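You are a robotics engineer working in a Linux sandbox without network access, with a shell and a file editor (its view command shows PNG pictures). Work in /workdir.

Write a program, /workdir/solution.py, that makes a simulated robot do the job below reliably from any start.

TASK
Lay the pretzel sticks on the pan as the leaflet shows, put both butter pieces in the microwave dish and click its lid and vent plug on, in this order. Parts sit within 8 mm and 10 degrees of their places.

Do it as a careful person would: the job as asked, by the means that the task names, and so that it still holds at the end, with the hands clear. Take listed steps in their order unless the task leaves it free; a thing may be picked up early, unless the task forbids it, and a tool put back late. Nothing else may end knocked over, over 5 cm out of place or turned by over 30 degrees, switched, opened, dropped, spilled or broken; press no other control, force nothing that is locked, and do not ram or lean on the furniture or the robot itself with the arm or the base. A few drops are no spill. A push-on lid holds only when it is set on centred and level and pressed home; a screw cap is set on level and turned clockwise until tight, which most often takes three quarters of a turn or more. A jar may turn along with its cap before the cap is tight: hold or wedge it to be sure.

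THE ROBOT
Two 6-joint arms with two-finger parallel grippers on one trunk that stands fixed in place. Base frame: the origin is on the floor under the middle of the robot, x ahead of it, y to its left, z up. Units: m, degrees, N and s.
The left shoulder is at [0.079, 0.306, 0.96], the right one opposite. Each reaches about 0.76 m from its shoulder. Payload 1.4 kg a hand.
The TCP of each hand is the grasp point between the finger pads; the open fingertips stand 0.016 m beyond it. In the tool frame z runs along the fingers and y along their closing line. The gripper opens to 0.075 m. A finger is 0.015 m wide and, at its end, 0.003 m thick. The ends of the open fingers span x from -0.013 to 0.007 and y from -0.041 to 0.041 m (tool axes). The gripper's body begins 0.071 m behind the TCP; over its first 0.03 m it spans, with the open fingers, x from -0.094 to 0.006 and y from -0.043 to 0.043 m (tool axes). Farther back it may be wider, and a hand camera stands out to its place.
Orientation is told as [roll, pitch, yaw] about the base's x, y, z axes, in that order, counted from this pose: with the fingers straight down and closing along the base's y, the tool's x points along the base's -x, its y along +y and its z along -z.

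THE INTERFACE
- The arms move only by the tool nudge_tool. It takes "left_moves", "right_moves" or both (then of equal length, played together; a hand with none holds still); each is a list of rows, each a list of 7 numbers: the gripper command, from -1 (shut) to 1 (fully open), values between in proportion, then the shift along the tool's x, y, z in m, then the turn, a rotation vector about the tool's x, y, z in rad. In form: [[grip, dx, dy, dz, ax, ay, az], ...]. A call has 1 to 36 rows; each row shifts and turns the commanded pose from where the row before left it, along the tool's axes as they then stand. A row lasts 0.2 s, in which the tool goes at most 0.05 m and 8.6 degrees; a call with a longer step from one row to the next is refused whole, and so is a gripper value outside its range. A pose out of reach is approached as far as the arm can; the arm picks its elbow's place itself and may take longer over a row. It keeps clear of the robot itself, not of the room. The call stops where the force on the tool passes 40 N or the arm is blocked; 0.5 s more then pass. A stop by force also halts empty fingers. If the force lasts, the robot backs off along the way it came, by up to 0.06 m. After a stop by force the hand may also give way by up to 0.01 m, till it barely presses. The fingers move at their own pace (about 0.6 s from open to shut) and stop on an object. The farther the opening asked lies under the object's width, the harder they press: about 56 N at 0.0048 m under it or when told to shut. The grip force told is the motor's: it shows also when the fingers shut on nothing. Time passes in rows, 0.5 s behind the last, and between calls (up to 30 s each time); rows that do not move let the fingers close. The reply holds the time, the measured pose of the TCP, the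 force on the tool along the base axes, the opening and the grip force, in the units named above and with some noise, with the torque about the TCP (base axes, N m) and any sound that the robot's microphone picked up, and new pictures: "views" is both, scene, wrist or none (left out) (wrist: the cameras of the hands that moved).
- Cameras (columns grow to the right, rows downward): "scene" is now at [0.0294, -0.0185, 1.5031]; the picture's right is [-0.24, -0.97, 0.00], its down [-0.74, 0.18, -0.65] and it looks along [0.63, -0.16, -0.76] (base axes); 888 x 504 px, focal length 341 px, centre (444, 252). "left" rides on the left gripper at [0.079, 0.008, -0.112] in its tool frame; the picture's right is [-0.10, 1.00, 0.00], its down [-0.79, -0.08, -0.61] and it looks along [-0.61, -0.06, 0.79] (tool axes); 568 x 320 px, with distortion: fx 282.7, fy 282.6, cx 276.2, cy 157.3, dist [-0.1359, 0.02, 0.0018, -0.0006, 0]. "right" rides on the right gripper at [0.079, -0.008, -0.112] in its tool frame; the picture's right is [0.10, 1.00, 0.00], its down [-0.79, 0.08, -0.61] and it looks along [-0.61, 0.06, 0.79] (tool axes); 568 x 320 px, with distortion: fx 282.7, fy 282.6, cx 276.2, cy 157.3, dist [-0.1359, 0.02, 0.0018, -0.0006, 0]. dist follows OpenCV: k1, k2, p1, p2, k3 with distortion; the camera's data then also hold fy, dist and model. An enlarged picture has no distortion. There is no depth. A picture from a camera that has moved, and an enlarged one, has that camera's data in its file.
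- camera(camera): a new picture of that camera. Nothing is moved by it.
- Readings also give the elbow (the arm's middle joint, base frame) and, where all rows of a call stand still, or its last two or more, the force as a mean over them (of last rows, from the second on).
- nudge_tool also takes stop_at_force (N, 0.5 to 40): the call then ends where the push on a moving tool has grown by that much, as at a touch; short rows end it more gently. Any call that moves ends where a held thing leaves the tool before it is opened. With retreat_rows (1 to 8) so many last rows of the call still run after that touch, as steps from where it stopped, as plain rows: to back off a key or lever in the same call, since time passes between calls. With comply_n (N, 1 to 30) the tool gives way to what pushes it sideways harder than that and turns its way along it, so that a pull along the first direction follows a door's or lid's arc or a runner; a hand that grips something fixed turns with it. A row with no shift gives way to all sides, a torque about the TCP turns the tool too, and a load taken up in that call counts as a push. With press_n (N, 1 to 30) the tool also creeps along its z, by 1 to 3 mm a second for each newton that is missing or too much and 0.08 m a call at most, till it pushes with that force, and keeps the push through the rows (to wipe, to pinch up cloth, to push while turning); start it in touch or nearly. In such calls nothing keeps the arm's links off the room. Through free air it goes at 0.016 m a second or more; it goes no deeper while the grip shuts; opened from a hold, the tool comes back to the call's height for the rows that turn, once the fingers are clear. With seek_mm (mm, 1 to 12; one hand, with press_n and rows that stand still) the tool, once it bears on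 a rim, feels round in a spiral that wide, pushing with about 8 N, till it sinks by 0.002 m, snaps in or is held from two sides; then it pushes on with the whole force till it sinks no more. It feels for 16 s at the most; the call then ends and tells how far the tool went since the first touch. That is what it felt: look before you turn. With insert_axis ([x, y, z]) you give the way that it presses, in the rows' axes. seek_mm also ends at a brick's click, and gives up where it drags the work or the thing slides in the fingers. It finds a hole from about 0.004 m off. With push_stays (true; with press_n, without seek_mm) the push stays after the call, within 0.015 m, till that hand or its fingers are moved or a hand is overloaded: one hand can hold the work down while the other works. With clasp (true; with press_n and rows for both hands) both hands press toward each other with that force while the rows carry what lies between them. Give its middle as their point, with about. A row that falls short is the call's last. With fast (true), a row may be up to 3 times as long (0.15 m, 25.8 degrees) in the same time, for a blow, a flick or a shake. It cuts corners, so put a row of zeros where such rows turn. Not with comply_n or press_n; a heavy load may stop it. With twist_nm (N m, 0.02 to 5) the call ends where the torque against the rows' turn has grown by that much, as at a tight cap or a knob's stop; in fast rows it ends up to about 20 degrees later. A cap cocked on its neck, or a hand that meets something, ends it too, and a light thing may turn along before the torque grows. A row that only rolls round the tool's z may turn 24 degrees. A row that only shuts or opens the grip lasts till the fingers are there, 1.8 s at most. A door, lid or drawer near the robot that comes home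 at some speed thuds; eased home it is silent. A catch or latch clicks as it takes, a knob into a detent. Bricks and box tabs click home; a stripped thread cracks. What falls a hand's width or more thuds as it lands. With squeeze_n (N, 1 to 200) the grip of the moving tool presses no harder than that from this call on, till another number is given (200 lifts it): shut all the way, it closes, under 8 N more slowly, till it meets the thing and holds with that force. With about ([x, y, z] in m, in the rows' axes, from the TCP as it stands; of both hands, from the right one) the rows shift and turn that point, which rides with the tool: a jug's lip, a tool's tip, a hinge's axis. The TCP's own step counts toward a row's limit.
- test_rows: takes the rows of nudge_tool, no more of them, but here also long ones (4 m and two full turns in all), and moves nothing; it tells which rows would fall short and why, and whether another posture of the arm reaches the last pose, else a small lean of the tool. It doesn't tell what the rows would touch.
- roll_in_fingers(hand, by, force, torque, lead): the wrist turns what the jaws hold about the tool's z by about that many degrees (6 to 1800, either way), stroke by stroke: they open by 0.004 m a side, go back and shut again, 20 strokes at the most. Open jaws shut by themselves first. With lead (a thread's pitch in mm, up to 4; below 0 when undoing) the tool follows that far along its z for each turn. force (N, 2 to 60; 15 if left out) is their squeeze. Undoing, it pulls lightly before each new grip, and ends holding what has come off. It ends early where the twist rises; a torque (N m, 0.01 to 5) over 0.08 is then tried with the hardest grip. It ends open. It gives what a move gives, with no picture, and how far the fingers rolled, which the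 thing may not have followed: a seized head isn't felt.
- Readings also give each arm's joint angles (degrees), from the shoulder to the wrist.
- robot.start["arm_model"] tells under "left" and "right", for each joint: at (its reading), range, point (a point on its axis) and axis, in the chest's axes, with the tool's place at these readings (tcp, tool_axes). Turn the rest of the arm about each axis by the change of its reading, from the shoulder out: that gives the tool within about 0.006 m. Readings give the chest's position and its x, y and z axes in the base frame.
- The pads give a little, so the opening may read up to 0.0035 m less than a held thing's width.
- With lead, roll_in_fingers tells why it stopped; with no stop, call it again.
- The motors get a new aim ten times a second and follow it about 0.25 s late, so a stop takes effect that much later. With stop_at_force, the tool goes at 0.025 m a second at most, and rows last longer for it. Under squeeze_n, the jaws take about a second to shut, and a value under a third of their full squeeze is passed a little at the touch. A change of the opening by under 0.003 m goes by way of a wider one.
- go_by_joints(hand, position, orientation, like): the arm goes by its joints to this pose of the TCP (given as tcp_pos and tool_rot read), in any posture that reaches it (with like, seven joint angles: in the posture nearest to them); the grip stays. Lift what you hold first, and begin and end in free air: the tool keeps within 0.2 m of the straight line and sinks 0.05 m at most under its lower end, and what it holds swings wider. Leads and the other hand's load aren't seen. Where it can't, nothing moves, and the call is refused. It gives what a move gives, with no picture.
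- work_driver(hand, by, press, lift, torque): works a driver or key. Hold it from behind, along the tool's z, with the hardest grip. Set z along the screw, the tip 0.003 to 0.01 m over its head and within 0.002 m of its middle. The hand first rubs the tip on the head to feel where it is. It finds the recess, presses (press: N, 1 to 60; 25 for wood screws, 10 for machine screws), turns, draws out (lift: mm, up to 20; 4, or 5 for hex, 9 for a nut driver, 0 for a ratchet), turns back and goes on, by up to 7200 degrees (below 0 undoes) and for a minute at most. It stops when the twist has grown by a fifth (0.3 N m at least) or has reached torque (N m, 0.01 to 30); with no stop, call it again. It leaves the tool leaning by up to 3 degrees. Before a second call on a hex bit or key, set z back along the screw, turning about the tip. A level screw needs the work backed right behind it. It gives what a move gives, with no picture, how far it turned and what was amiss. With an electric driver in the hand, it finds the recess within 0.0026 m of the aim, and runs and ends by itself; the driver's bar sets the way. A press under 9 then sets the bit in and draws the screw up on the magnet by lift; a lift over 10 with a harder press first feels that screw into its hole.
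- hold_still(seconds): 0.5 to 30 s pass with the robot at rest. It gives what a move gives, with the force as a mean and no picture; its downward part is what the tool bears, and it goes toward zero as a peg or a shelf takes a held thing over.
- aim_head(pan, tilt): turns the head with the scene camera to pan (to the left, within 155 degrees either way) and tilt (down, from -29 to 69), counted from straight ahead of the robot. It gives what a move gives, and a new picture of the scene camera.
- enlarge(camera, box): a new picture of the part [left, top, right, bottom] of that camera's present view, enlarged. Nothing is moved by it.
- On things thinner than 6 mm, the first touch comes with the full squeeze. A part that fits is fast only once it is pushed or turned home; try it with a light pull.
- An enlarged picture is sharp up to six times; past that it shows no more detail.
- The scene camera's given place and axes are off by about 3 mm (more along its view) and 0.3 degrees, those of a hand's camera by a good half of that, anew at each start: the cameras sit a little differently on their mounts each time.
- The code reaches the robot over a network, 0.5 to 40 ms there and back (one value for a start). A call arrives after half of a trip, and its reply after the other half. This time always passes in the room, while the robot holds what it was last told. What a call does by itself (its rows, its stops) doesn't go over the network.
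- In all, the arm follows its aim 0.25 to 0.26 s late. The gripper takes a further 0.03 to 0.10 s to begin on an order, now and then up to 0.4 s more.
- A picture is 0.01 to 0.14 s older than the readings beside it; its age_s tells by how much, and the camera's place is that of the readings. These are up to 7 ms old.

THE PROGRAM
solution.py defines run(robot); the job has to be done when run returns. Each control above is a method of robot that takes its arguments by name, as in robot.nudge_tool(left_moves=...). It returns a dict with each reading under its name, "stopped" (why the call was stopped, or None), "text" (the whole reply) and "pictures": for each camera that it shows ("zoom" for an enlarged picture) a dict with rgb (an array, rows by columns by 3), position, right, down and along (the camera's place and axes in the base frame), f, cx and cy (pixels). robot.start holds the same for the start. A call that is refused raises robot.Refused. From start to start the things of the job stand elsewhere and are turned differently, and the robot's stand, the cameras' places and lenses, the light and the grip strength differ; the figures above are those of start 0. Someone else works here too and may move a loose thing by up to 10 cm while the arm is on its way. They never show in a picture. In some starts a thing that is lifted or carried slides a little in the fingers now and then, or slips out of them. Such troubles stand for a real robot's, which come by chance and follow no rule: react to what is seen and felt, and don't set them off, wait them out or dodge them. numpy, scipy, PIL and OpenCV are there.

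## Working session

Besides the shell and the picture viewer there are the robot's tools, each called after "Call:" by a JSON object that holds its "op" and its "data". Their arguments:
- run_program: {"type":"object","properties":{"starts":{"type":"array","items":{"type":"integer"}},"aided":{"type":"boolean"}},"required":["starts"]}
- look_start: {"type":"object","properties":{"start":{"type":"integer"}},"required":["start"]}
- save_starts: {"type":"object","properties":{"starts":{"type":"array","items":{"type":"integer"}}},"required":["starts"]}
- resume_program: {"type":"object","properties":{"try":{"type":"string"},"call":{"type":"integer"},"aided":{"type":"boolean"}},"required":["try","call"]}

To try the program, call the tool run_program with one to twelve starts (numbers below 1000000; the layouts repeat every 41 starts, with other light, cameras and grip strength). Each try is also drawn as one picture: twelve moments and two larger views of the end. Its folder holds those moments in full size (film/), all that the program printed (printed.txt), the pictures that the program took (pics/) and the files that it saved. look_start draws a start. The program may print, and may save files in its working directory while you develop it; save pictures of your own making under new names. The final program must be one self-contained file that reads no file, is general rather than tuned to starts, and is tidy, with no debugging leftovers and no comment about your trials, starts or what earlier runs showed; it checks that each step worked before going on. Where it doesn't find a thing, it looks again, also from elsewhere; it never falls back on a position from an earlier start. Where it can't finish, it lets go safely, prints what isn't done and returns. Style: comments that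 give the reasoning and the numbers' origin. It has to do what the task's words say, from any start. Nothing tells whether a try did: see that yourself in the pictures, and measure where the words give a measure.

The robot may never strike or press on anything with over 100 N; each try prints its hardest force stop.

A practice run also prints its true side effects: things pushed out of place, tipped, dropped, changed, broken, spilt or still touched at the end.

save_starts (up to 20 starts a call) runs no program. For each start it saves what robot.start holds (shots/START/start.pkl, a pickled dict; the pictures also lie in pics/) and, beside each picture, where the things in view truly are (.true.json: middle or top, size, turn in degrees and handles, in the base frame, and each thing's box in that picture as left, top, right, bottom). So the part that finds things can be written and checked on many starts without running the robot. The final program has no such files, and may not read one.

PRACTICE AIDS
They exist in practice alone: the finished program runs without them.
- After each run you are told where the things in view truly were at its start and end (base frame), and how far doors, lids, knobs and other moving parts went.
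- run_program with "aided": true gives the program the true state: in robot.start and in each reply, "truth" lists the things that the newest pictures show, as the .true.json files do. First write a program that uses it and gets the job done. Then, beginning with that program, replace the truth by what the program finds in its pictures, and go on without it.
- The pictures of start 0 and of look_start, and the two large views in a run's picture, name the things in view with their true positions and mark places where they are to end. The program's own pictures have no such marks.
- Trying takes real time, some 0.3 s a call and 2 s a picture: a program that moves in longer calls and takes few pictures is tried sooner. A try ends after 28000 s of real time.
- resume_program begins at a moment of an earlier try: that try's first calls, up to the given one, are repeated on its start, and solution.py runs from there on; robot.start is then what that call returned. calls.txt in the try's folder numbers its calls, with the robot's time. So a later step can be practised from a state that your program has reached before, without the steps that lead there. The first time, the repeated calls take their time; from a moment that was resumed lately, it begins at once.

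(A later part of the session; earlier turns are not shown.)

```bash
cd /workdir && cat src/50_survey.py; cat dev/hooks.py; cat dev/ed.py; cat build.sh
```

```text
# ---------------------------------------------------------------------------------------------
# Finding the things with the head camera
# ---------------------------------------------------------------------------------------------

WOOD = (0.25, 0.41)                 # the table's colour
TABLE_DEPTH, TABLE_WIDTH = 0.47, 1.04   # of the part that this job uses, from the front left corner
FAINT, CLEAR = 0.03, 0.09           # scores of finds: things in full view get 0.07 to 0.8, clutter up to 0.07


def blur(image, sigma):
    return cv2.GaussianBlur(np.asarray(image, np.float32), (0, 0), sigma)


def level_grid(xs, ys):
    return np.stack(np.meshgrid(xs, ys, [TABLE], indexing="ij"), -1)[:, :, 0]


def find_corner(view):
    """(x, y) of the table's front left corner: where the wood ends towards the robot and to the left."""
    xs, ys = np.arange(0.1, 0.9, 0.002), np.arange(-0.3, 0.9, 0.002)
    rgb = np.nan_to_num(view.sample(view.rgb, view.project(level_grid(xs, ys))))
    wood = likeness(rgb, WOOD, 0.15) > 0.5
    rows = np.flatnonzero(wood[:, ys < 0.3].mean(1) > 0.5)
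    if not len(rows):
        raise Setback("the table is not to be seen")
    # The top's front face shows too, for about 1 cm; it is darker than the top.
    strip = slice(rows[0], rows[0] + 14)
    front = rows[0] + 2 + np.diff(np.median(tones(rgb[strip])[:, ys < 0.3, 0], axis=1))[1:].argmax()
    columns = np.flatnonzero(wood[front:front + 30].mean(0) > 0.3)
    return np.array([xs[front], ys[columns[-1]]])


def specks(view):
    """Density of small dark spots: where brightness curves upward in every direction."""
    (xx, xy), (_, yy) = map(np.gradient, np.gradient(np.log(view.rgb.sum(2) + 24)))
    return blur((xx + yy) / 2 - np.hypot((xx - yy) / 2, xy) > 0.02, 3)


class Chart:
    """The table as from above: a view of its left half and one of its right, resampled on its plane."""
    step = 0.002

    def __init__(self, views, corner):
        self.views, self.corner = views, corner
        self.points = level_grid(corner[0] + np.arange(-0.04, TABLE_DEPTH, self.step),
                                 corner[1] + np.arange(-TABLE_WIDTH, 0.04, self.step))
        left, right = (view.sample(np.dstack([view.rgb, specks(view)]), view.project(self.points))
                       for view in self.views)
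        layers = np.nan_to_num(np.where(np.isfinite(left), left, right))
        tone, self.rgb, self.specks = tones(layers[..., :3]), blur(layers[..., :3], 0.7), np.minimum(layers[..., 3] / 0.05, 1)
        # The wood is the measure of the camera's colour cast and of the uneven light.
        camera = views[0].camera
        if isinstance(camera, Head):
            camera.cast = np.median(tone[likeness(self.rgb, WOOD, 0.08) > 0.5][:, 1:], axis=0) - WOOD
        wood = self.like(WOOD, 0.04) + 1e-4
        self.light = tone[..., 0] - blur(tone[..., 0] * wood, 0.07 / self.step) / blur(wood, 0.07 / self.step)
        # Edges by their direction, as twice its angle, so that clutter averages out.
        slopes = np.gradient(tone * (1, 2, 2), axis=(0, 1))
        doubled = ((slopes[0] + 1j * slopes[1]) ** 2).sum(2)
        self.edges = np.complex64(doubled / (np.abs(doubled) + 0.05 ** 2))
        self.open = np.ones(wood.shape, np.float32)     # where no part has been found yet
        self.leaflets = self.find_leaflets()
        self.bare = self.open.copy()                    # where nothing at all has

    def like(self, colour, tint):
        return likeness(self.rgb, self.views[0].camera.cast + colour, tint)

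    def find_leaflets(self):
        """Boxes for the cards that stand at the back, leaning away by 15 degrees or more."""
        paper = (self.like((0.01, 0.03), 0.07) > 0.5) & (self.points[..., 0] > self.corner[0] + 0.3)
        boxes = []
        for outline in cv2.findContours(np.uint8(paper), cv2.RETR_EXTERNAL, cv2.CHAIN_APPROX_NONE)[0]:
            hull = cv2.convexHull(outline)
            if cv2.contourArea(hull) * self.step ** 2 < 0.01 or hull[..., 1].max() < len(paper) - 9:
                continue
            cv2.fillConvexPoly(self.open, hull, 0)
            corners = [self.points[row, column] for column, row in cv2.approxPolyDP(hull, 3, True)[:, 0]]
            sides = [(a, b) for a, b in zip(corners, np.roll(corners, 1, 0)) if abs(a[1] - b[1]) > 0.12]
            if sides:
                a, b = sorted(min(sides, key=lambda side: side[0][0] + side[1][0]), key=lambda end: end[1])
                foot = flat(*(a + b) / 2, math.atan2(a[0] - b[0], b[1] - a[1]))
                card = Box.between((0, -norm(b - a) / 2, 0), (0.1, norm(b - a) / 2, 0.28))
                boxes.append(card.at(foot @ frame(rotation=turn((0, 15 * DEG, 0)))))
        return boxes

    def view_of(self, point):
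        return self.views[int(point[1] < self.corner[1] - TABLE_WIDTH / 2)]

    def cells(self, points):
        """Where points show on the chart, as (column, row)."""
        return (self.views[0].slide(points, TABLE) - self.points[0, 0])[:, 1::-1] / self.step

    def surface(self, kind):
        """How much each cell looks like the kind's surface, 0 to 1."""
        own = self.like(kind.colour, kind.tint)
        if kind in (Plug, ButterBoard, SaltedStick):
            own *= np.clip(self.light / 0.3, 0, 1)      # brighter than the wood, unlike the pan
        if kind is RyeStick:
            own *= 1.5 * self.specks                    # its colour is nearly the wood's
        if kind is ButterBoard:
            own = np.maximum(own, 0.7 * self.like(Butter.colour, Butter.tint))
        if kind is Plug:                                # even on white, it stands out from its shadow
            disc = cv2.getStructuringElement(cv2.MORPH_ELLIPSE, (15, 15))
            own *= np.minimum(cv2.morphologyEx(blur(self.light, 0.7), cv2.MORPH_TOPHAT, disc) / 0.12, 1)
        return own if issubclass(kind, Part) else own * self.bare

    def leads(self, kind, surface):
        """Likely places of the kind's top face, by its surface and outline: (score, point on the table, yaw)."""
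        half_x, half_y, radius, height = kind.face
        above = self.views[0].eye[2] - TABLE
        step = self.step * (above - kind.foot - height) / above
        size = [fft.next_fast_len(n + int(half_x / step)) for n in surface.shape]
        reach = int(math.hypot(half_x, half_y) / step) + 4
        ticks = np.arange(-reach, reach + 1) * step
        plane = level_grid(ticks, ticks)
        spectra = fft.fft2(self.edges, size), fft.fft2(surface * self.open, size)
        # Parts lie any way round; the pan, dish and boards stand roughly along the table.
        turns = (0, math.pi) if issubclass(kind, Part) else (60 * DEG, 120 * DEG)
        yaws, scores = np.arange(*turns, 0.008 / half_x) if half_x > radius else [0.0], []
        for yaw in yaws:
            distance = Box(flat(0, 0, 0, yaw), (half_x - radius, half_y - radius, 9), radius).distance(plane)
            slopes = np.gradient(distance / step)
            ring, inside = np.exp(-0.5 * (distance / 0.002) ** 2), distance < -0.002
            kernels = ring * (slopes[0] - 1j * slopes[1]) ** 2 / ring.sum(), inside / inside.sum()
            outline, filled = (fft.ifft2(spectrum * fft.fft2(np.complex64(kernel), size)).real
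                               for spectrum, kernel in zip(spectra, kernels))
            scores.append(np.roll(outline * filled, (-reach, -reach), (0, 1))[:surface.shape[0], :surface.shape[1]])
        best, which = np.max(scores, 0), np.argmax(scores, 0)
        peaks = np.argwhere(best == cv2.dilate(best, np.ones((9, 9))))
        peaks = sorted(map(tuple, peaks), key=lambda peak: -best[peak])[:3 + 2 * kind.count]
        return [(best[peak], self.points[peak], yaws[which[peak]]) for peak in peaks if best[peak] > best.max() / 4]

    def lay(self, kind, point, height, yaw, supports):
        """The resting pose in which the point at that height over the thing's origin shows at `point`."""
        view = self.view_of(point)
        if not issubclass(kind, Part):
            return flat(*view.slide(point, TABLE + kind.foot + height)[:2], TABLE + kind.foot, yaw)
        # Most likely it lies on the table, a board or the floor of the pan or dish ...
        floors, z = [box for box in supports if min(box.half[:2]) > 0.015 and box.top < TABLE + 0.015], TABLE
        for _ in range(3):
            pose = resting(kind, *view.slide(point, z + height)[:2], yaw, floors)
            z = pose[2, 3]
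        core = apply(pose, sole(kind.face[0] - 0.005, kind.face[1] - 0.005, -kind.foot / 2))
        if np.all(ground_under(core, supports) < core[:, 2]):
            return pose
        # ... but if something is in its way there, it lies on that: go down the line of sight.
        z = TABLE + 0.1
        while True:
            pose = resting(kind, *view.slide(point, z + height)[:2], yaw, supports)
            if pose[2, 3] > z - 0.0005:
                return pose
            z = max(pose[2, 3], z - 0.008)

    def claim(self, thing):
        """Keep later finds from making use of what this thing explains."""
        view = self.view_of(thing.centre)
        cells = self.cells(apply(thing.pose, thing.edges(apply(inv(thing.pose), view.eye))[:, :3]))
        hull, line = cv2.convexHull(np.int32(np.round(cells))), np.zeros(self.open.shape, np.uint8)
        cv2.fillConvexPoly(self.open if isinstance(thing, Part) else self.bare, hull, 0)
        if isinstance(thing, ButterBoard):              # its white corners would pass for the plug
            self.edges[cv2.polylines(line, [hull], True, 1, 3) > 0] = 0

    def share(self, thing, surface):
        """How much of the thing's top looks like it and isn't claimed by another."""
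        half_x, half_y, _, height = thing.face
        top = Box(flat(*thing.centre + height * UP, yaw_of(thing.pose)), (half_x - 0.005, half_y - 0.006, 0)).grid(half_y / 3)
        return np.nan_to_num(View.sample(surface * self.open, self.cells(top)[None])).mean()

    def find(self, kind, count, supports, lost=()):
        """Up to so many things of a kind, best first: (score, thing)."""
        surface, guesses, found = self.surface(kind), [], []
        for score, point, yaw in self.leads(kind, surface):
            thing, view = kind(self.lay(kind, point, kind.face[3], yaw, supports)), self.view_of(point)
            for _ in range(2):
                fit = Fit(view, thing, thing.pose, np.diag(spread((3, 3, 0), (0, 0, 3)) ** 2))
                thing.pose = self.lay(kind, fit.pose[:3, 3], 0, yaw_of(fit.pose), supports)
            if kind is Dish:
                thing.pose = max((thing.pose, thing.pose @ flat(0, 0, 0, math.pi)), key=self.divider_shows)
            # If a hand has looked for it here in vain, it is either clutter or hard to make out.
            doubts = sum(isinstance(old, kind) and old.shows_as(thing, view) for old in lost)
            thing.least_quality *= 0.75 ** doubts
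            guesses.append((math.sqrt(score) * fit.quality * 0.6 ** doubts, thing))
        while guesses and len(found) < count:
            scores = [score * self.share(thing, surface) for score, thing in guesses]
            if max(scores) < FAINT:
                break
            found.append((max(scores), guesses.pop(np.argmax(scores))[1]))
            self.claim(found[-1][1])
        return found

    def divider_shows(self, pose):
        """How much brighter than its surroundings the place of the dish's white divider is."""
        before, on, after = (View.sample(self.light, self.cells(apply(pose, sole(0, 0.01, 0.008) + (DIVIDER + x, 0, 0)))[None]).mean()
                             for x in (-0.008, 0, 0.008))
        return on - max(before, after)


def merge(known, finds, view):
    """The things of one kind, from those known before and the new finds.

    One that hasn't moved keeps its finer estimate.  One that isn't found is taken to be hidden
    where it was, unless a clear find elsewhere accounts for it.
    """
    left, kept, new = list(known), [], []
    for score, find in finds:
        same = [old for old in left if old.shows_as(find, view)][:1]
        left = [old for old in left if old not in same]
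        kept += same
        new += [] if same else [(score, find)]
    others = sorted(new + [(CLEAR, old) for old in left], key=lambda entry: -entry[0])
    return kept + [thing for _, thing in others]


def supports_among(things, world):
    return world.fixed[1:2] + [box for thing in things if not isinstance(thing, (Stick, Butter)) for box in thing.boxes()]


def admit(world, thing, view):
    """Start estimating a new find.  Its height and tilt are sure, unless it lies at the edge of something."""
    supports = [box for other in world.things if other is not thing for box in other.boxes()]
    around = apply(thing.pose, sole(thing.face[0], thing.face[1] - 0.005, 0))
    unsure = isinstance(thing, Part) and np.ptp(ground_under(around, supports)) > 0
    world.enter(thing, spread((8, 8, 2), (3, 3, 5)) if unsure else spread((8, 8, 0.3), (0.2, 0.2, 5)))
    world.observe(view, thing, 0.1)


def survey(world, head):
    """Find everything anew."""
    head.wide.refresh()
    world.corner = find_corner(head.wide)
    chart = Chart([head.zoom(apply(flat(*world.corner, TABLE), [(x, y, 0) for x in (-0.04, TABLE_DEPTH) for y in ys]))
                   for ys in ((0.04, -0.66), (-0.34, -TABLE_WIDTH))], world.corner)
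    world.fixed = furniture(world.corner) + chart.leaflets
    dishes = [thing for thing in world.lost + world.things if isinstance(thing, Dish)]
    held, found = [thing for thing in world.things if thing.holder], []
    for kind in world.kinds:
        known = [thing for thing in world.all(kind) if thing not in held]
        count = kind.count - sum(isinstance(thing, kind) for thing in held)
        if count:
            found += merge(known, chart.find(kind, count, supports_among(found, world), world.lost), head.wide)[:count]
    for thing in world.things:
        if thing not in found + held:
            world.forget(thing)
    world.things = found + held
    for thing in found:
        if thing not in world.slots:
            # By now butter may hide the divider, but a dish that was shifted hasn't been turned round.
            if isinstance(thing, Dish) and dishes and thing.pose[:3, 0] @ dishes[0].pose[:3, 0] < 0:
                thing.pose = thing.pose @ flat(0, 0, 0, math.pi)
            admit(world, thing, chart.view_of(thing.centre))


def spot_missing(world, view, kind):
    """Look in a hand's view for one more thing of a kind.  Tells whether there is one."""
    chart = Chart([view, view], world.corner)
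    for thing in world.things:
        chart.claim(thing)
    for score, thing in chart.find(kind, 1, supports_among(world.things, world)):
        if score > CLEAR:
            world.things.append(thing)
            admit(world, thing, view)
            return True
    return False
# ---- dev hooks ----
import pickle, time, traceback
np.set_printoptions(precision=1, suppress=True, linewidth=220)
LOG = open('log.txt', 'w'); REC = []; VIEWS = []; T0 = time.time()
def note(*a): print(*a, file=LOG, flush=True)
def mmdeg(t): return np.round(t / spread(1, 1), 1)
def ps(p): return '(%.3f %.3f %.3f y%.0f t%.0f)' % (*p[:3, 3], yaw_of(p) / DEG, tilt_of(p) / DEG)
def ts(p): return '(%.3f %.3f %.3f p%.0f y%.0f r%.0f)' % (*p[:3, 3], *tool_angles(p) / DEG)
class Spy:
    def __init__(s, r): s.r = r; s.start = r.start; s.Refused = r.Refused; s.n = 0
    def __getattr__(s, name):
        def call(**k):
            rep = getattr(s.r, name)(**k); s.n += 1
            REC.append((s.n, name, k, {a: b for a, b in rep.items() if a != 'pictures'}))
            extra = [l for l in rep['text'].split('\n') if l and not l.startswith(('stops so', 'clock', 'left', 'right', 'chest', 'head'))]
            if name == 'nudge_tool' and (extra or rep['stopped']): note('   !!', s.n, rep['stopped'], extra)
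            return rep
        return call
def overlay(view, things, scale):
    im = cv2.resize(np.clip(view.rgb, 0, 255).astype(np.uint8)[:, :, ::-1], None, fx=scale, fy=scale, interpolation=cv2.INTER_CUBIC)
    view.refresh()
    for t in things:
        e = t.edges(apply(inv(t.place), view.eye))
        for u, v in (view.project(apply(t.place, e[:, :3])) + .5) * scale - .5:
            if abs(u) < 5000 and abs(v) < 5000: cv2.circle(im, (int(round(u)), int(round(v))), 1 if scale > 1 else 0, (0, 0, 255) if t in getattr(view, 'ok', things) else (255, 255, 0), -1)
    return im
def wrap(cls, name):
    def deco(f):
        old = getattr(cls, name)
        setattr(cls, name, lambda *a, **k: f(old, *a, **k))
    return deco
LAST = {}
@wrap(Fit, '__init__')
def _(old, s, *a, **k): old(s, *a, **k); LAST['fit'] = s
@wrap(World, 'loosen')
def _(old, s, *a, **k): old(s, *a, **k); LAST['loose'] = '~'
@wrap(World, 'observe')
def _(old, s, view, thing, *a, **k):
    LAST['loose'] = ''; ok = old(s, view, thing, *a, **k); f = LAST['fit']
    view.ok = getattr(view, 'ok', []) + [thing] * bool(ok)
    if f.seen >= 20:
        LAST.setdefault('obs', []).append('%s%s%s %d/%.2f/%.1f' % ('' if ok else 'x', LAST['loose'], ''.join(c for c in type(thing).__name__ if c.isupper()) if sum(c.isupper() for c in type(thing).__name__) > 1 else type(thing).__name__, f.seen, f.quality, norm(f.twist[:3]) * 1e3))
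    return ok
@wrap(Job, 'look')
def _(old, s, arm, *need, **k):
    LAST['obs'] = []; p0 = arm.pose.copy(); LAST['views'] = []
    try: return old(s, arm, *need, **k)
    finally:
        note('   look', s.robot.n, 'd', mmdeg(twist_to(arm.pose, p0)), '|', ', '.join(LAST['obs']), '| held %s' % mmdeg(twist_to(arm.held.pose, LAST.get('held0', arm.held.pose))) if arm.held else '')
        for n, v in LAST['views']:
            cv2.imwrite('v%03d.jpg' % n, overlay(v, s.world.things, 1.6 if v.rgb.shape[1] < 600 else 1.01), [cv2.IMWRITE_JPEG_QUALITY, 85])
            VIEWS.append(dict(n=n, arm=arm.name, eye=v.pose, tool=arm.pose, gap=arm.gap, cast=arm.cast, things=[(type(t).__name__, t.place, t.holder is not None) for t in s.world.things]))
for nm in ('look',):
    @wrap(Arm, nm)
    def _(old, s, *a, **k):
        v = old(s, *a, **k); LAST.setdefault('views', []).append((s.robot.n, v)); return v
@wrap(Arm, 'follow')
def _(old, s, poses, *a, **k):
    try: return old(s, poses, *a, **k)
    finally: note('  ', s.name[0], s.robot.n, 'n%d' % len(poses), ts(poses[-1]), 'miss', mmdeg(twist_to(s.pose, poses[-1])), 'F', s.force, 'gap %.1f' % (s.gap * 1e3), k or '')
@wrap(Arm, 'grip')
def _(old, s, *a, **k):
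    try: return old(s, *a, **k)
    finally: note('   grip', s.robot.n, a, k, 'gap %.1f' % (s.gap * 1e3), REC[-1][3].get(s.name + '_gripper_force'))
@wrap(Job, 'take')
def _(old, s, p):
    note('TAKE', s.robot.n, p.part.name, ps(p.part.place), p.arm.name, 'cost %.1f' % p.cost, 'grasp', ts(p.grasp), 'to', p.anchor and p.anchor.name, ps(p.spot), 't=%.0f' % (time.time() - T0))
    r = old(s, p); LAST['held0'] = p.part.pose.copy(); return r
@wrap(Job, 'shove')
def _(old, s, p):
    note('SHOVE', s.robot.n, p.part.name, ps(p.part.place), p.arm.name, 'cost %.1f' % p.cost, ts(p.part.place @ p.grasp), 'by', p.shift * 1e3); return old(s, p)
@wrap(Job, 'leave')
def _(old, s, p):
    note('LEAVE', s.robot.n, p.part.name, p.anchor and p.anchor.name, ps(p.spot), 'pivot %.0f' % (p.part.pivot * 1e3)); old(s, p)
    note('   left at', mmdeg(twist_to(p.part.place, p.anchor.place @ p.spot if p.anchor else p.spot))[:3])
@wrap(Planner, 'landing')
def _(old, s, *a, **k):
    b = old(s, *a, **k)
    if b and s.steady: note('   berth c%.1f lean %.0f lift %.1f swing %.0f' % (b.cost, tilt_of(b.turn) / DEG, b.lift * 1e3, twist_to(inv(b.grasp), s.part.pose)[4] / DEG))
    return b
@wrap(Job, 'calibrate')
def _(old, s, arm):
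    old(s, arm); e = arm.errors
    note('CAL', arm.name, 'off', e[OFFSET] / DEG, 'play', e[PLAY] / DEG * 10, 'sag', e[SAG] / DEG, 'base', mmdeg(e[BASE]), 'mount', mmdeg(e[MOUNT]), 'cast', arm.cast * 100, 'head', mmdeg(s.head.error))
@wrap(Setback, '__init__')
def _(old, s, *a): old(s, *a); note('SETBACK', *a)
@wrap(Chart, '__init__')
def _(old, s, *a): old(s, *a); LAST['chart'] = s
@wrap(Chart, 'find')
def _(old, s, *a):
    r = old(s, *a)
    for score, t in r: t.score = [score]
    return r
@wrap(World, 'reconsider')
def _(old, s, view, part, *a):
    p = part.pose; old(s, view, part, *a)
    if part.pose is not p: note('SOUND', part.name, ps(p), '->', ps(part.pose))
_survey = survey
def survey(world, head):
    before = list(world.things); _survey(world, head)
    note('SURVEY', head.robot.n, len(world.things), '; '.join('%s %s s%.2f' % (t.name, ps(t.pose), getattr(t, 'score', [0])[0]) for t in world.things if t not in before))
    cv2.imwrite('s%03d.jpg' % head.robot.n, np.hstack([overlay(v, world.things, 1) for v in LAST['chart'].views if v.__dict__.pop('ok', 1) is not None]))
def truth_report(robot):
    """aided only: true offsets of the parts from their places"""
    T = {}
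    for n, name, k, rep in REC[::-1]:
        if name == 'enlarge' and k['camera'] == 'scene' and 'truth' in rep:
            for t in rep['truth']: T[t['name'], tuple(t['centre'])] = t
        elif T: break
    T = list(T.values()); out = []
    P = lambda t: flat(*t['centre'], t['yaw'] * DEG)
    for anchor, names in (('fluted pan', ('pretzel',)), ('microwave dish', ('butter stick', 'lid', 'vent plug'))):
        for a in [t for t in T if t['name'] == anchor]:
            for t in T:
                if any(n in t['name'] for n in names):
                    L = inv(P(a)) @ P(t)
                    out.append('%s[%.0f %.0f %.0f y%.0f t%d]' % (t['name'][:2], *L[:3, 3] * 1e3, (yaw_of(L) / DEG + 45) % 90 - 45, t['tilt']))
    if out: note('TRUTH', *out)
def run(robot):
    robot = Spy(robot)
    try: Job(robot).do()
    except Exception: note(traceback.format_exc()); print('CRASH')
    truth_report(robot); note('END calls', robot.n, 't=%.0f' % (time.time() - T0), 'cpu %.0f' % time.process_time())
    pickle.dump((REC, VIEWS), open('rec.pkl', 'wb'))
def sub(f,a,b,n=1):
    import glob
    f=glob.glob(f'/workdir/src/{f}*.py')[0] if isinstance(f,int) else f
    s=open(f).read(); assert s.count(a)>=1,(f,a); assert n==0 or s.count(a)==1,('many',f,a)
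    open(f,'w').write(s.replace(a,b))
#!/bin/bash
# build.sh [dev files...] : concatenates src/*.py (and dev hooks) into solution.py
out=${OUT:-solution.py}
: > $out
first=1
for f in src/*.py "$@"; do
  [ $first = 1 ] || printf '\n\n' >> $out
  first=0
  cat $f >> $out
done
python3 -m py_compile $out && wc -l $out
```

```bash
cd /workdir && cat src/60_plan.py; cat dev/t3.py
```

```text
# ---------------------------------------------------------------------------------------------
# Planning: which arm, which grip, which way
# ---------------------------------------------------------------------------------------------

class Berth(collections.namedtuple("Berth", "cost turn grasp lift opening")):
    """How the hand meets a part's place: turned by one of the part's symmetries and a lean, at
    `grasp` in the part's frame, raised by `lift`, with the fingers opened to `opening`."""

    def at(self, place):
        return raised(place @ self.turn @ self.grasp, self.lift)


# A part's way to `spot`, a pose on the thing `anchor` (None: in the base frame).
Plan = collections.namedtuple("Plan", "cost part arm grasp anchor spot")
# A push with both fingertips, which start at `grasp` in the part's frame and go by `shift`.
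Shove = collections.namedtuple("Shove", "cost part arm grasp opening shift")
HOVER = 0.026   # this far over a grip, the fingertips clear every part's top
RISKY = 18      # above this cost, as for a far reach with a grip off the middle, other ways are weighed


# The robot's platform and the posts under its arms, as far as test_rows keeps a hand from them.
BODY = [Box.between((-0.2, -0.5, 0), (0.174, 0.5, 0.86))] + [
    Box.between((0, y - 0.065, 0), (0.135, y + 0.065, 1.03)) for y in (-0.3, 0.3)]


def finger_outline(levels):
    """(z, x of the slanted edge, thickness) of a finger at these z."""
    return np.c_[levels, *(np.interp(levels, FINGER[::-1, 0], FINGER[::-1, k]) for k in (1, 2))]


@functools.lru_cache(maxsize=None)
def hand_balls(gap_mm, side):
    """Balls (x, y, z, radius) that cover the gripper and its camera, in the tool frame."""
    half = gap_mm * MM / 2
    levels = np.array([16, 13, 10, 6, 2, -3, -8, -13, -18, -24, -30, -38, -46, -54]) * MM
    balls = [(x, s * (half + y), z, 0) for z, slant, thickness in finger_outline(levels) for s in (-1, 1)
             for y in ((thickness, 0) if z > 0 else (thickness,)) for x in np.linspace(slant, FINGER_BACK + MM, 4)]
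    body = Box.between((-0.088, -0.045, -0.068), (0.003, 0.045, -0.13))
    balls += [(*point, 0.01) for point in body.grid(0.031)]
    return np.array(balls + [(x, 0.008 * side, -0.115, 0.017) for x in (0.03, 0.055, 0.079)])


def part_balls(part):
    """Balls that cover a part, in its own frame."""
    return np.array([(*point, solid.radius) for solid in part.solids for point in solid.grid(0.012)])


def moved_balls(pose, balls):
    return np.c_[apply(pose, balls[:, :3]), balls[:, 3]]


def pad_reach(pitch, depth):
    """For a pitched hand: how far the TCP is over the lowest corner, and how far ahead of it the
    points of a pad are that lie within `depth` of that corner's height."""
    pad = [(x, 0, z) for z, slant, _ in finger_outline(np.arange(16, -20, -1) * MM) for x in np.arange(FINGER_BACK, slant, -MM)]
    ahead, _, heights = apply(tool_pose((0, 0, 0), pitch), pad).T
    return -heights.min(), ahead[heights < heights.min() + depth]


def pitch_cost(pitch):
    return ((pitch - 15 * DEG) / (20 * DEG)) ** 2       # at 15 degrees the hand's weight takes up the wrist's play


@functools.lru_cache(maxsize=None)
def grasps(kind):
    """The ways to grip a kind of part, best first: (cost, tool pose in its frame)."""
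    (low, high), options = kind.grip_zone, []
    for pitch, offset, aspect in itertools.product(kind.pitches, kind.offsets, kind.aspects):
        rise, ahead = pad_reach(pitch, high - low)
        grasp = frame(rotation=turn(aspect)) @ tool_pose((offset - ahead.mean(), 0, low + rise), pitch)
        # Gripped off its middle, a part may swing; the lid had better tip about its long axis than its short one.
        swing = np.interp(abs(offset), (0, 0.005, 0.015, 0.03, 0.045), (0, 3, 4, 7, 12)) + abs(math.cos(aspect[2])) * (kind is Lid)
        options.append((pitch_cost(pitch) + swing, grasp))
    return sorted(options, key=lambda option: option[0])


def backed(pose, distance):
    """The pose from which the fingers come down along their own plane."""
    way = unit(UP - pose[2, 1] * pose[:3, 1])
    return frame(pose[:3, 3] + distance * way, pose[:3, :3])


def cheapest(options):
    return min((option for option in options if option), key=lambda option: option[0], default=None)


class Planner:
    """Plans for one part among all other things as they now lie.  Costs are rough measures of risk.

    With `steady`, the hand is already down among the things and must not swing round any more.
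    """

    def __init__(self, world, part=None, steady=False):
        self.world, self.part, self.steady, self.known = world, part, steady, {}
        boxes = world.fixed + [box for thing in world.things if thing is not part for box in thing.boxes()]
        self.poses, self.halves, self.radii = (np.float32([getattr(box, field) for box in boxes])
                                               for field in ("pose", "half", "radius"))

    def gaps(self, balls):
        """The least distance of each obstacle from these balls."""
        balls = np.float32(balls)
        beyond = np.abs((balls[:, :3] - self.poses[:, None, :3, 3]) @ self.poses[:, :3, :3]) - self.halves[:, None]
        x, y, z = np.moveaxis(beyond, -1, 0)
        distance = np.sqrt(np.maximum(x, 0) ** 2 + np.maximum(y, 0) ** 2 + np.maximum(z, 0) ** 2)
        return (distance + np.minimum(np.maximum(np.maximum(x, y), z), 0) - balls[:, 3]).min(1) - self.radii

    def hand_gaps(self, arm, pose, gap, load=None):
        """The same for an arm at this pose, and for what it holds; None if it can't get there."""
        joints = arm.solve(pose)
        if joints is None:
            return None
        balls = hand_balls(round(gap / MM), arm.side)
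        (_, _, elbow, upper, lower, _), axes, reading = arm.chain(joints, arm.seat)
        if reading[0, 3] < 0.35 and any(np.any(box.distance(apply(reading, balls[:, :3])) < balls[:, 3]) for box in BODY):
            return None
        if load:
            balls = np.vstack([balls, moved_balls(load.pose, part_balls(load))])
        # The fifth joint's motor stands out in front of the wrist; it is what would meet the shelf.
        wrist = np.c_[[lower + 0.07 * arm.side * axes[4], lower, upper, 0.7 * upper + 0.3 * elbow], (0.037, 0.05, 0.05, 0.06)]
        return self.gaps(np.vstack([moved_balls(pose, balls), moved_balls(pose @ inv(reading), wrist)]))

    def clearance(self, arm, pose):
        """The least distance of the arm and its load from anything; minus infinity if it can't get there."""
        gaps = self.hand_gaps(arm, pose, max(arm.gap, arm.opening), arm.held)
        return -math.inf if gaps is None else float(gaps.min())

    def strain(self, arm, pose):
        """The cost of working at this pose: near the end of the arm's reach, or where it went wrong before."""
        spare = arm.spare_reach(pose)
        spare = spare and min(spare, arm.spare_reach(raised(pose, 0.04)))
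        if spare < 0.0008:
            return math.inf
        return 4 * math.exp(-spare / 0.008) + sum(4 * math.exp(-norm(twist_to(pose, mishap) / spread(15, 12)) ** 2)
                                                  for mishap in self.world.mishaps)

    def turns(self, arm, place, grasp):
        """The symmetries and leans in which the arm reaches the part at that place: (cost, turn)."""
        options, leans = [], self.part.leans
        lean_cost = {lean: 0.8 * (number - len(leans) // 2) ** 2 for number, lean in enumerate(leans)}
        for spin, lean in itertools.product(np.arange(0, 2 * math.pi - 0.01, self.part.period), leans):
            turned = frame(rotation=turn((0, 0, spin)) @ turn((lean, 0, 0)))
            pose = place @ turned @ grasp
            swing = norm(twist_to(pose, arm.pose)[3:]) if self.steady else 0
            if pose[2, 2] < -0.4 and swing < 25 * DEG:
                options.append((lean_cost[lean] + swing / (5 * DEG) + self.strain(arm, pose), turned))
        return sorted(options, key=lambda option: option[0])

    def berth(self, arm, place, grasp, taking):
        """The best way to take the part from that place or to let go of it there, or None."""
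        key = (arm, place.tobytes(), grasp.tobytes(), taking)
            # A wide opening forgives a wrong estimate; a lift makes the grip shallower or the fall deeper.
            rooms = ((0.018, 0), (0.012, 0.5), (0.007, 1.8)) if taking else ((0.005, 0),)
            lifts = np.arange(0, 0.78 * np.ptp(self.part.grip_zone) if taking else 0.011, 0.0015)
            self.known[key], limit = None, math.inf
            for (cost, turned), lift, (room, price) in itertools.product(self.turns(arm, place, grasp), lifts, rooms):
                cost += price + ((lift / 0.0022) ** 2 if taking else lift / 0.001)
                berth = Berth(cost, turned, grasp, lift, self.part.width + room)
                gaps = self.hand_gaps(arm, berth.at(place), berth.opening) if cost < limit else None
                if gaps is not None and gaps.min() > 0:
                    cost += (5 if taking else 1) * np.exp(-gaps / 0.002).sum()
                    above = self.hand_gaps(arm, backed(berth.at(place), HOVER), berth.opening) if cost < limit else None
                    cost += math.inf if above is None else 10 * math.exp(-above.min() / 0.004)
                    if cost < limit:
                        self.known[key], limit = berth._replace(cost=cost), cost

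    def landing(self, place):
        """The best berth for the held part.  If it is held lightly, the ground may pivot it between the pads."""
        part, best = self.part, None
        for angle in sorted(part.swings, key=abs) if part.squeeze < 10 else [0]:
            grasp = inv(part.swung(angle))
            cost = pitch_cost(tool_angles(grasp)[0]) + 0.4 * math.sqrt(abs(angle) / DEG)
            berth = (not best or cost < best.cost) and self.berth(part.holder, place, grasp, False)
            best = cheapest([best, berth and berth._replace(cost=berth.cost + cost)])
        return best

    def direct(self, arms, start, anchor, spot, limit=math.inf):
        """The best plan that takes the part from `start` to the spot in one grip, or None."""
        goal, best = spot if anchor is None else anchor.place @ spot, None
        for (cost, grasp), arm in itertools.product(grasps(type(self.part)), arms):
            for place, taking in ((start, True), (goal, False)):
                berth = self.berth(arm, place, grasp, taking) if cost < limit else None
                cost += berth.cost if berth else math.inf
            if cost < limit:
                best, limit = Plan(cost, self.part, arm, grasp, anchor, spot), cost
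        return best

    def ease(self, arms, place, taking, limit=math.inf):
        """The least cost of taking the part from that place or leaving it there, or `limit` if that is less."""
        for (cost, grasp), arm in itertools.product(grasps(type(self.part)), arms):
            berth = cost < limit and self.berth(arm, place, grasp, taking)
            limit = min(limit, cost + berth.cost) if berth else limit
        return limit

    def free_spots(self, near):
        """Poses on the table or the dough board with room round the part, those nearest `near` first."""
        kind, balls, spots = type(self.part), part_balls(self.part), []
        boards = [box for board in self.world.all(DoughBoard) for box in board.boxes()]
        table = self.world.fixed[0]
        for x, y, yaw in itertools.product(np.arange(0.035, 0.3, 0.015), np.arange(-0.95, -0.05, 0.025), np.arange(4) * 45 * DEG):
            spot = flat(*(self.world.corner + (x, y)), TABLE, yaw)
            ends = apply(spot, [(-kind.face[0], 0, 0), (kind.face[0], 0, 0)])
            ground = ground_under(ends, boards)
            if np.ptp(ground) == 0 and np.all(table.distance(ends + (-0.01, 0.01, 0)) < MM):
                spot = raised(spot, ground[0] - TABLE + kind.foot)
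                around = self.gaps(moved_balls(spot, balls))[self.poses[:, 2, 3] + self.halves[:, 2] + self.radii > ground[0] + MM]
                if around.min() > 0.012:
                    spots.append((near(spot[:3, 3]) - min(around.min(), 0.03), spot))
        spots = [spot for _, spot in sorted(spots, key=lambda entry: entry[0])]
        if kind is Plug and tilt_of(self.part.place) > 45 * DEG:    # on the table, the hand can't pitch enough to stand it up
            return [raised(spot, -0.004) @ frame(rotation=turn((0, tilt * DEG, 0))) for spot in spots for tilt in (-100, 100)]
        return spots

    def relay(self, arms, anchor, spot):
        """The first leg of a way in two grips, by a free spot where the other arm or grip takes over."""
        givers = [arm for arm in arms if self.ease([arm], self.part.place, True) < math.inf]
        takers = [arm for arm in arms if self.ease([arm], anchor.place @ spot, False) < math.inf]
        if not givers or not takers:
            return None

        def stretch(point):
            return max(0.42, *(min(norm(point[:2] - arm.seat[:2, 3]) for arm in some) for some in (givers, takers))
                       ) + 0.05 * norm(point - self.part.centre)

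        best, tried = None, []
        for stop in self.free_spots(stretch):
            if any(norm(twist_to(stop, other)) < 0.04 for other in tried):
                continue
            tried.append(stop)
            limit = best.cost if best else math.inf
            first = self.direct(givers, self.part.place, None, stop, limit)
            second = first and self.direct(takers, stop, anchor, spot, limit - first.cost)
            if second:
                best = first._replace(cost=first.cost + second.cost)
            if len(tried) >= (10 if best else 40):
                break
        return best

    def aside(self, arms, away_from):
        """A plan that only puts the part on a free spot, near by but not near that point; or None."""
        part = self.part
        for stop in self.free_spots(lambda point: norm(point - part.centre) - 2 * min(norm(point - away_from), 0.25)):
            if not part.holder:
                plan = self.direct(arms, part.place, None, stop, RISKY)
            else:
                berth = self.landing(stop)
                plan = berth and berth.cost < RISKY and Plan(berth.cost, part, part.holder, berth.grasp, None, stop)
            if plan:
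                return plan
        return None

    def pushes(self, arms, heading, distance):
        """The ways to push the part by that distance along its x (heading 0, 2) or y (1, 3)."""
        part, (ahead, across) = self.part, np.roll(self.part.face[:2], heading)
        level = flat(*part.centre, yaw_of(part.place) + heading * math.pi / 2)
        shift, opening = distance * level[:3, 0], 0.7 * across
        for arm, pitch, way in itertools.product(arms, np.arange(-20, 41, 10) * DEG, (1, -1)):
            for lift in np.arange(0.004, 2 * part.foot - 0.005, 0.003):
                rise, reach = pad_reach(pitch, 2 * part.foot - lift)
                start = level @ tool_pose((-ahead - 0.005 - (way * reach).max(), 0, rise + lift - part.foot), pitch, math.pi * (way < 0))
                poses = [frame(share * shift) @ start for share in np.linspace(0, 1, 2 + int(distance / 0.02))]
                cost = pitch_cost(pitch) + (lift / 0.007) ** 2 + self.strain(arm, start) + self.strain(arm, poses[-1])
                if cost == math.inf:
                    break
                gaps = [self.hand_gaps(arm, pose, opening) for pose in poses]
                if all(gap is not None for gap in gaps) and np.min(gaps) > 0.0005:
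                    cost += 5 * np.exp(-np.min(gaps, 0) / 0.002).sum()
                    yield Shove(cost, part, arm, inv(part.place) @ start, opening, shift * (1 + 0.005 / distance))

    def shove(self, arms):
        """A push that makes a hemmed-in part so much easier to take that it is worth while, or None."""
        part, table = self.part, self.world.fixed[0]
        supports = supports_among([thing for thing in self.world.things if thing is not part], self.world)
        balls = part_balls(part)
        touching = np.minimum(self.gaps(moved_balls(part.place, balls)), 0)
        best, limit = None, self.ease(arms, part.place, True)
        for heading in range(4):
            for distance in np.arange(0.015, 0.13, 0.015):
                x, y, _ = apply(flat(*part.centre, yaw_of(part.place) + heading * math.pi / 2), (distance, 0, 0))
                result = frame((x, y, part.centre[2]), part.place[:3, :3])
                if table.distance((x - 0.03, y + 0.04, TABLE)) > MM or np.any(self.gaps(moved_balls(result, balls)) < touching - 0.003):
                    break
                if not isinstance(part, Plug):
                    result = resting(type(part), x, y, yaw_of(result), supports)
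                cost = 3 + 20 * distance
                worth = min(limit - cost - 1, 0.7 * RISKY)
                ease = self.ease(arms, result, True, worth)
                push, cost = ease < worth and cheapest(self.pushes(arms, heading, distance)), cost + ease
                if push and cost + push.cost < limit:
                    limit = cost + push.cost
                    best = push._replace(cost=limit)
        return best

    def viewpoint(self, arm, goal, least=0.0):
        """A pose clear of everything, over the goal and drawn back so that the camera sees all of the part."""
        back, least = unit(goal[:3, 0] * (1, 1, 0)), max(0.045, least)
        inward = unit((arm.seat[:3, 3] - goal[:3, 3]) * (1, 1, 0))
        shifts = [share * back for share in ((0, 0.015) if arm.held else (0.04, 0.02, 0))] + [0.04 * inward]
        heights = least + np.array([0, 0.015, 0.03, HOVER - 0.045])     # the last is for under the shelf
        poses, hover = [frame(height * UP + shift) @ goal for height in heights for shift in shifts], raised(goal, HOVER)
        pose = max(poses, key=lambda pose: min(self.clearance(arm, pose), self.clearance(arm, between(pose, hover, 0.5)) + 0.006, 0.014))
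        if self.clearance(arm, pose) < 0:
            raise Setback(f"the {arm.name} arm can't get over its goal")
        return pose

    def way(self, arm, goal):
        """Corner poses of a way to the goal: up, across and down, no higher than the obstacles ask.

        Across, it goes straight, or bends to keep within a range of distances from the shoulder.
        """
        def within(pose, near, far):
            offset = (pose[:3, 3] - arm.seat[:3, 3]) * (1, 1, 0)
            return frame(unit(offset) * np.clip(norm(offset), near, far) - offset) @ pose

        start, best, limit = arm.pose, None, math.inf
        # A part is carried so high that it would clear the sticks on the board even if it swung.
        floor = 0.04 + arm.held.foot + arm.held.hang if arm.held else 0
        for height, (near, far), slant in itertools.product(np.unique(np.maximum((0, 0.075, 0.1, 0.14, 0.2), floor)),
                                                            ((0, 1), (0.28, 1), (0.28, 0.52), (0.28, 0.42)), (0, 0.7, 4)):
            rises = [max(0, TABLE + height - pose[2, 3]) for pose in (start, goal)]
            first, last = (within(raised(pose, rise), 0, norm(pose[:2, 3] - arm.seat[:2, 3]) - min(slant * rise, 0.12))
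                           for pose, rise in zip((start, goal), rises))
            corners = [start, first, *(within(between(first, last, share), near, far) for share in (0.2, 0.5, 0.8)), last, goal]
            cost = 2.5 * math.sqrt(slant) + 10 * sum(norm(b[:3, 3] - a[:3, 3]) for a, b in zip(corners, corners[1:]))
            for pose in arm.route(corners, 0.02):
                if cost < limit:
                    cost += 5 * math.exp(-max(self.clearance(arm, pose), -0.015) / 0.006)
            if cost < limit:
                best, limit = corners, cost
        return best
exec(open('/workdir/dev/lib.py').read())
def ts(p): return '(%.3f %.3f p%.0f y%.0f r%.0f)' % (*p[:2, 3], *tool_angles(p) / DEG)
def setup(s):
    st=pickle.load(open(f'shots/{s}/start.pkl','rb')); job=Job(FakeRobot([st])); w=job.world
    T=true_things(s)
    rest=[t for t in T if t['name']=='plug rest']
    if not rest: return None
    w.corner=np.array(rest[0]['centre'][:2])+(-.058,.643); w.fixed=furniture(w.corner)
    for t in sorted([t for t in T if t['name'] in KINDS],key=lambda t:issubclass(KINDS[t['name']],Part)):
        k=KINDS[t['name']]; c=t['centre']
        sup=[b for o in w.things if not isinstance(o,Part) for b in o.boxes()]+[w.fixed[1]]
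        pose=resting(k,c[0],c[1],t['yaw']*DEG,sup) if issubclass(k,Part) else flat(c[0],c[1],TABLE,t['yaw']*DEG)
        if k is Plug and t['tilt']>20: pose=flat(c[0],c[1],TABLE+.0125,t['yaw']*DEG)@frame(rotation=turn((0,t['tilt']*DEG,0)))
        w.things.append(k(pose))
    return job
if __name__=='__main__':
  for s in map(int,sys.argv[1:]):
    job=setup(s); t0=time.time(); out=[]
    try:
      if not job: raise Setback('norest')
      for _ in range(24):
        step=job.next_step()
        if not step: break
        nm=step.kind.__name__[0]; p=step.parts and job.plan(step)
        if not p:
            out.append(nm+':NONE%s'%[x.centre[:2].round(2) for x in step.parts])
            if not step.parts: job.world.things.append(step.kind(np.eye(4))); step.parts.append(job.world.things[-1])
            p=Plan(0,step.parts[0],job.arms[0],None,step.anchor,step.spot)
        elif type(p).__name__=='Shove':
            out.append('%s%s%.0f>shove%s'%(nm,p.arm.name[0],p.cost,(p.shift[:2]*1e3).round())); p.part.pose=frame(p.shift-.005*unit(p.shift))@p.part.pose; continue
        else: out.append('%s%s%.0f%s%s'%(nm,p.arm.name[0],p.cost,'*'*round(abs(apply(p.grasp,PAD)[0])/.015),'' if p.anchor else '>'))
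        p.part.pose=p.anchor.place@p.spot if p.anchor else p.spot
        if clicks_on(p.part,p.anchor): job.world.fasten(p.part)
    except Setback as e: out.append(str(e))
    print(s,*out,'%.0fs'%(time.time()-t0),flush=True)
```

```bash
cd /workdir && sed -n 1,80p src/10_geometry.py | grep -v '^$' | sed -n 1,70p; python3 - <<'E'
import re,glob,numpy as np
for nm in ('Pan','Dish','CD','Lid'):
    print(nm)
    for f in sorted(glob.glob('runs/020_*/log.txt')):
        q=[];sec=''
        for l in open(f):
            if l[:1].isupper(): sec=l
            if sec.startswith(('LEAVE',)) and {'Pan':' pan ','Dish':' dish ','CD':'closed','Lid':'zzz'}[nm] in sec and not (nm=='Dish' and 'closed' in sec):
                q+=[float(m) for m in re.findall(r'[ x~]'+nm+r' \d+/([\d.]+)/',l)]
        if q: print(' ',f[5:16],len(q),np.quantile(q,[0,.1,.5,1]).round(2))
E
```

```text
"""Lay the pretzel sticks on the pan, put the butter in the dish, click on its lid and vent plug.
The job runs as a loop: survey the table with the head camera, take the first step that is not
done, do it, survey again.  A slip, a drop or a thing moved by someone else thus needs no special
plan: the next survey shows it.
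The arms' readings are off by millimetres and degrees, so the true pose of each hand is estimated.
Edge models of the things are fitted to every picture, and one Kalman filter holds the things'
poses together with the errors of both arms and all cameras.
Units are m, rad and N; a pose is a 4x4 matrix; a twist is (shift, rotation vector) about the
origin of the pose that it changes.
"""
import collections
import functools
import itertools
import math
import cv2
import numpy as np
from scipy import fft
from scipy.optimize import linprog
from scipy.spatial.transform import Rotation
MM = 0.001
DEG = math.pi / 180
UP = np.array([0.0, 0.0, 1.0])
inv = np.linalg.inv
norm = np.linalg.norm
class Setback(Exception):
    """A step didn't go as planned; the table has to be looked at again."""
# ---------------------------------------------------------------------------------------------
# Poses
# ---------------------------------------------------------------------------------------------
def turn(rotation_vector):
    return cv2.Rodrigues(np.array(rotation_vector, float))[0]
def frame(position=(0, 0, 0), rotation=np.eye(3)):
    pose = np.eye(4)
    pose[:3, :3], pose[:3, 3] = rotation, position
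    return pose
def flat(x, y, z, yaw=0.0):
    return frame((x, y, z), turn((0, 0, yaw)))
def yaw_of(pose):
    return math.atan2(pose[1, 0], pose[0, 0])
def tilt_of(pose):
    return math.acos(np.clip(pose[2, 2], -1, 1))
def apply(pose, points):
    return np.asarray(points) @ pose[:3, :3].T + pose[:3, 3]
def raised(pose, height):
    return frame(pose[:3, 3] + height * UP, pose[:3, :3])
def twisted(pose, twist):
    return frame(pose[:3, 3] + twist[:3], turn(twist[3:]) @ pose[:3, :3])
def twist_to(goal, pose):
    rotation = Rotation.from_matrix(goal[:3, :3] @ pose[:3, :3].T)
    return np.r_[goal[:3, 3] - pose[:3, 3], rotation.as_rotvec()]
def lever(offset):
    """Matrix that tells a twist about one point as a twist about the point `offset` away."""
Pan
  020_start44 21 [0.78 0.79 0.83 0.94]
  020_start45 21 [0.65 0.68 0.74 0.91]
  020_start55 21 [0.53 0.7  0.82 0.92]
  020_start66 21 [0.75 0.76 0.82 0.93]
  020_start69 21 [0.7  0.75 0.83 0.93]
  020_start71 24 [0.71 0.73 0.8  0.89]
  020_start73 21 [0.72 0.73 0.81 0.93]
  020_start8/ 21 [0.79 0.83 0.87 0.94]
Dish
  020_start44 17 [0.56 0.59 0.96 0.99]
  020_start45 6 [0.93 0.93 0.96 0.96]
  020_start55 6 [0.86 0.9  0.95 0.96]
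  020_start66 9 [0.34 0.56 0.94 0.98]
  020_start69 8 [0.9  0.9  0.94 0.98]
  020_start71 11 [0.49 0.53 0.93 0.97]
  020_start73 8 [0.8  0.81 0.86 0.98]
  020_start8/ 6 [0.86 0.87 0.92 0.98]
CD
  020_start44 3 [0.79 0.8  0.82 0.82]
  020_start45 4 [0.86 0.86 0.88 0.9 ]
  020_start66 9 [0.68 0.72 0.76 0.86]
  020_start69 4 [0.84 0.84 0.84 0.86]
  020_start73 18 [0.47 0.49 0.57 0.69]
  020_start8/ 4 [0.69 0.7  0.72 0.73]
Lid
```

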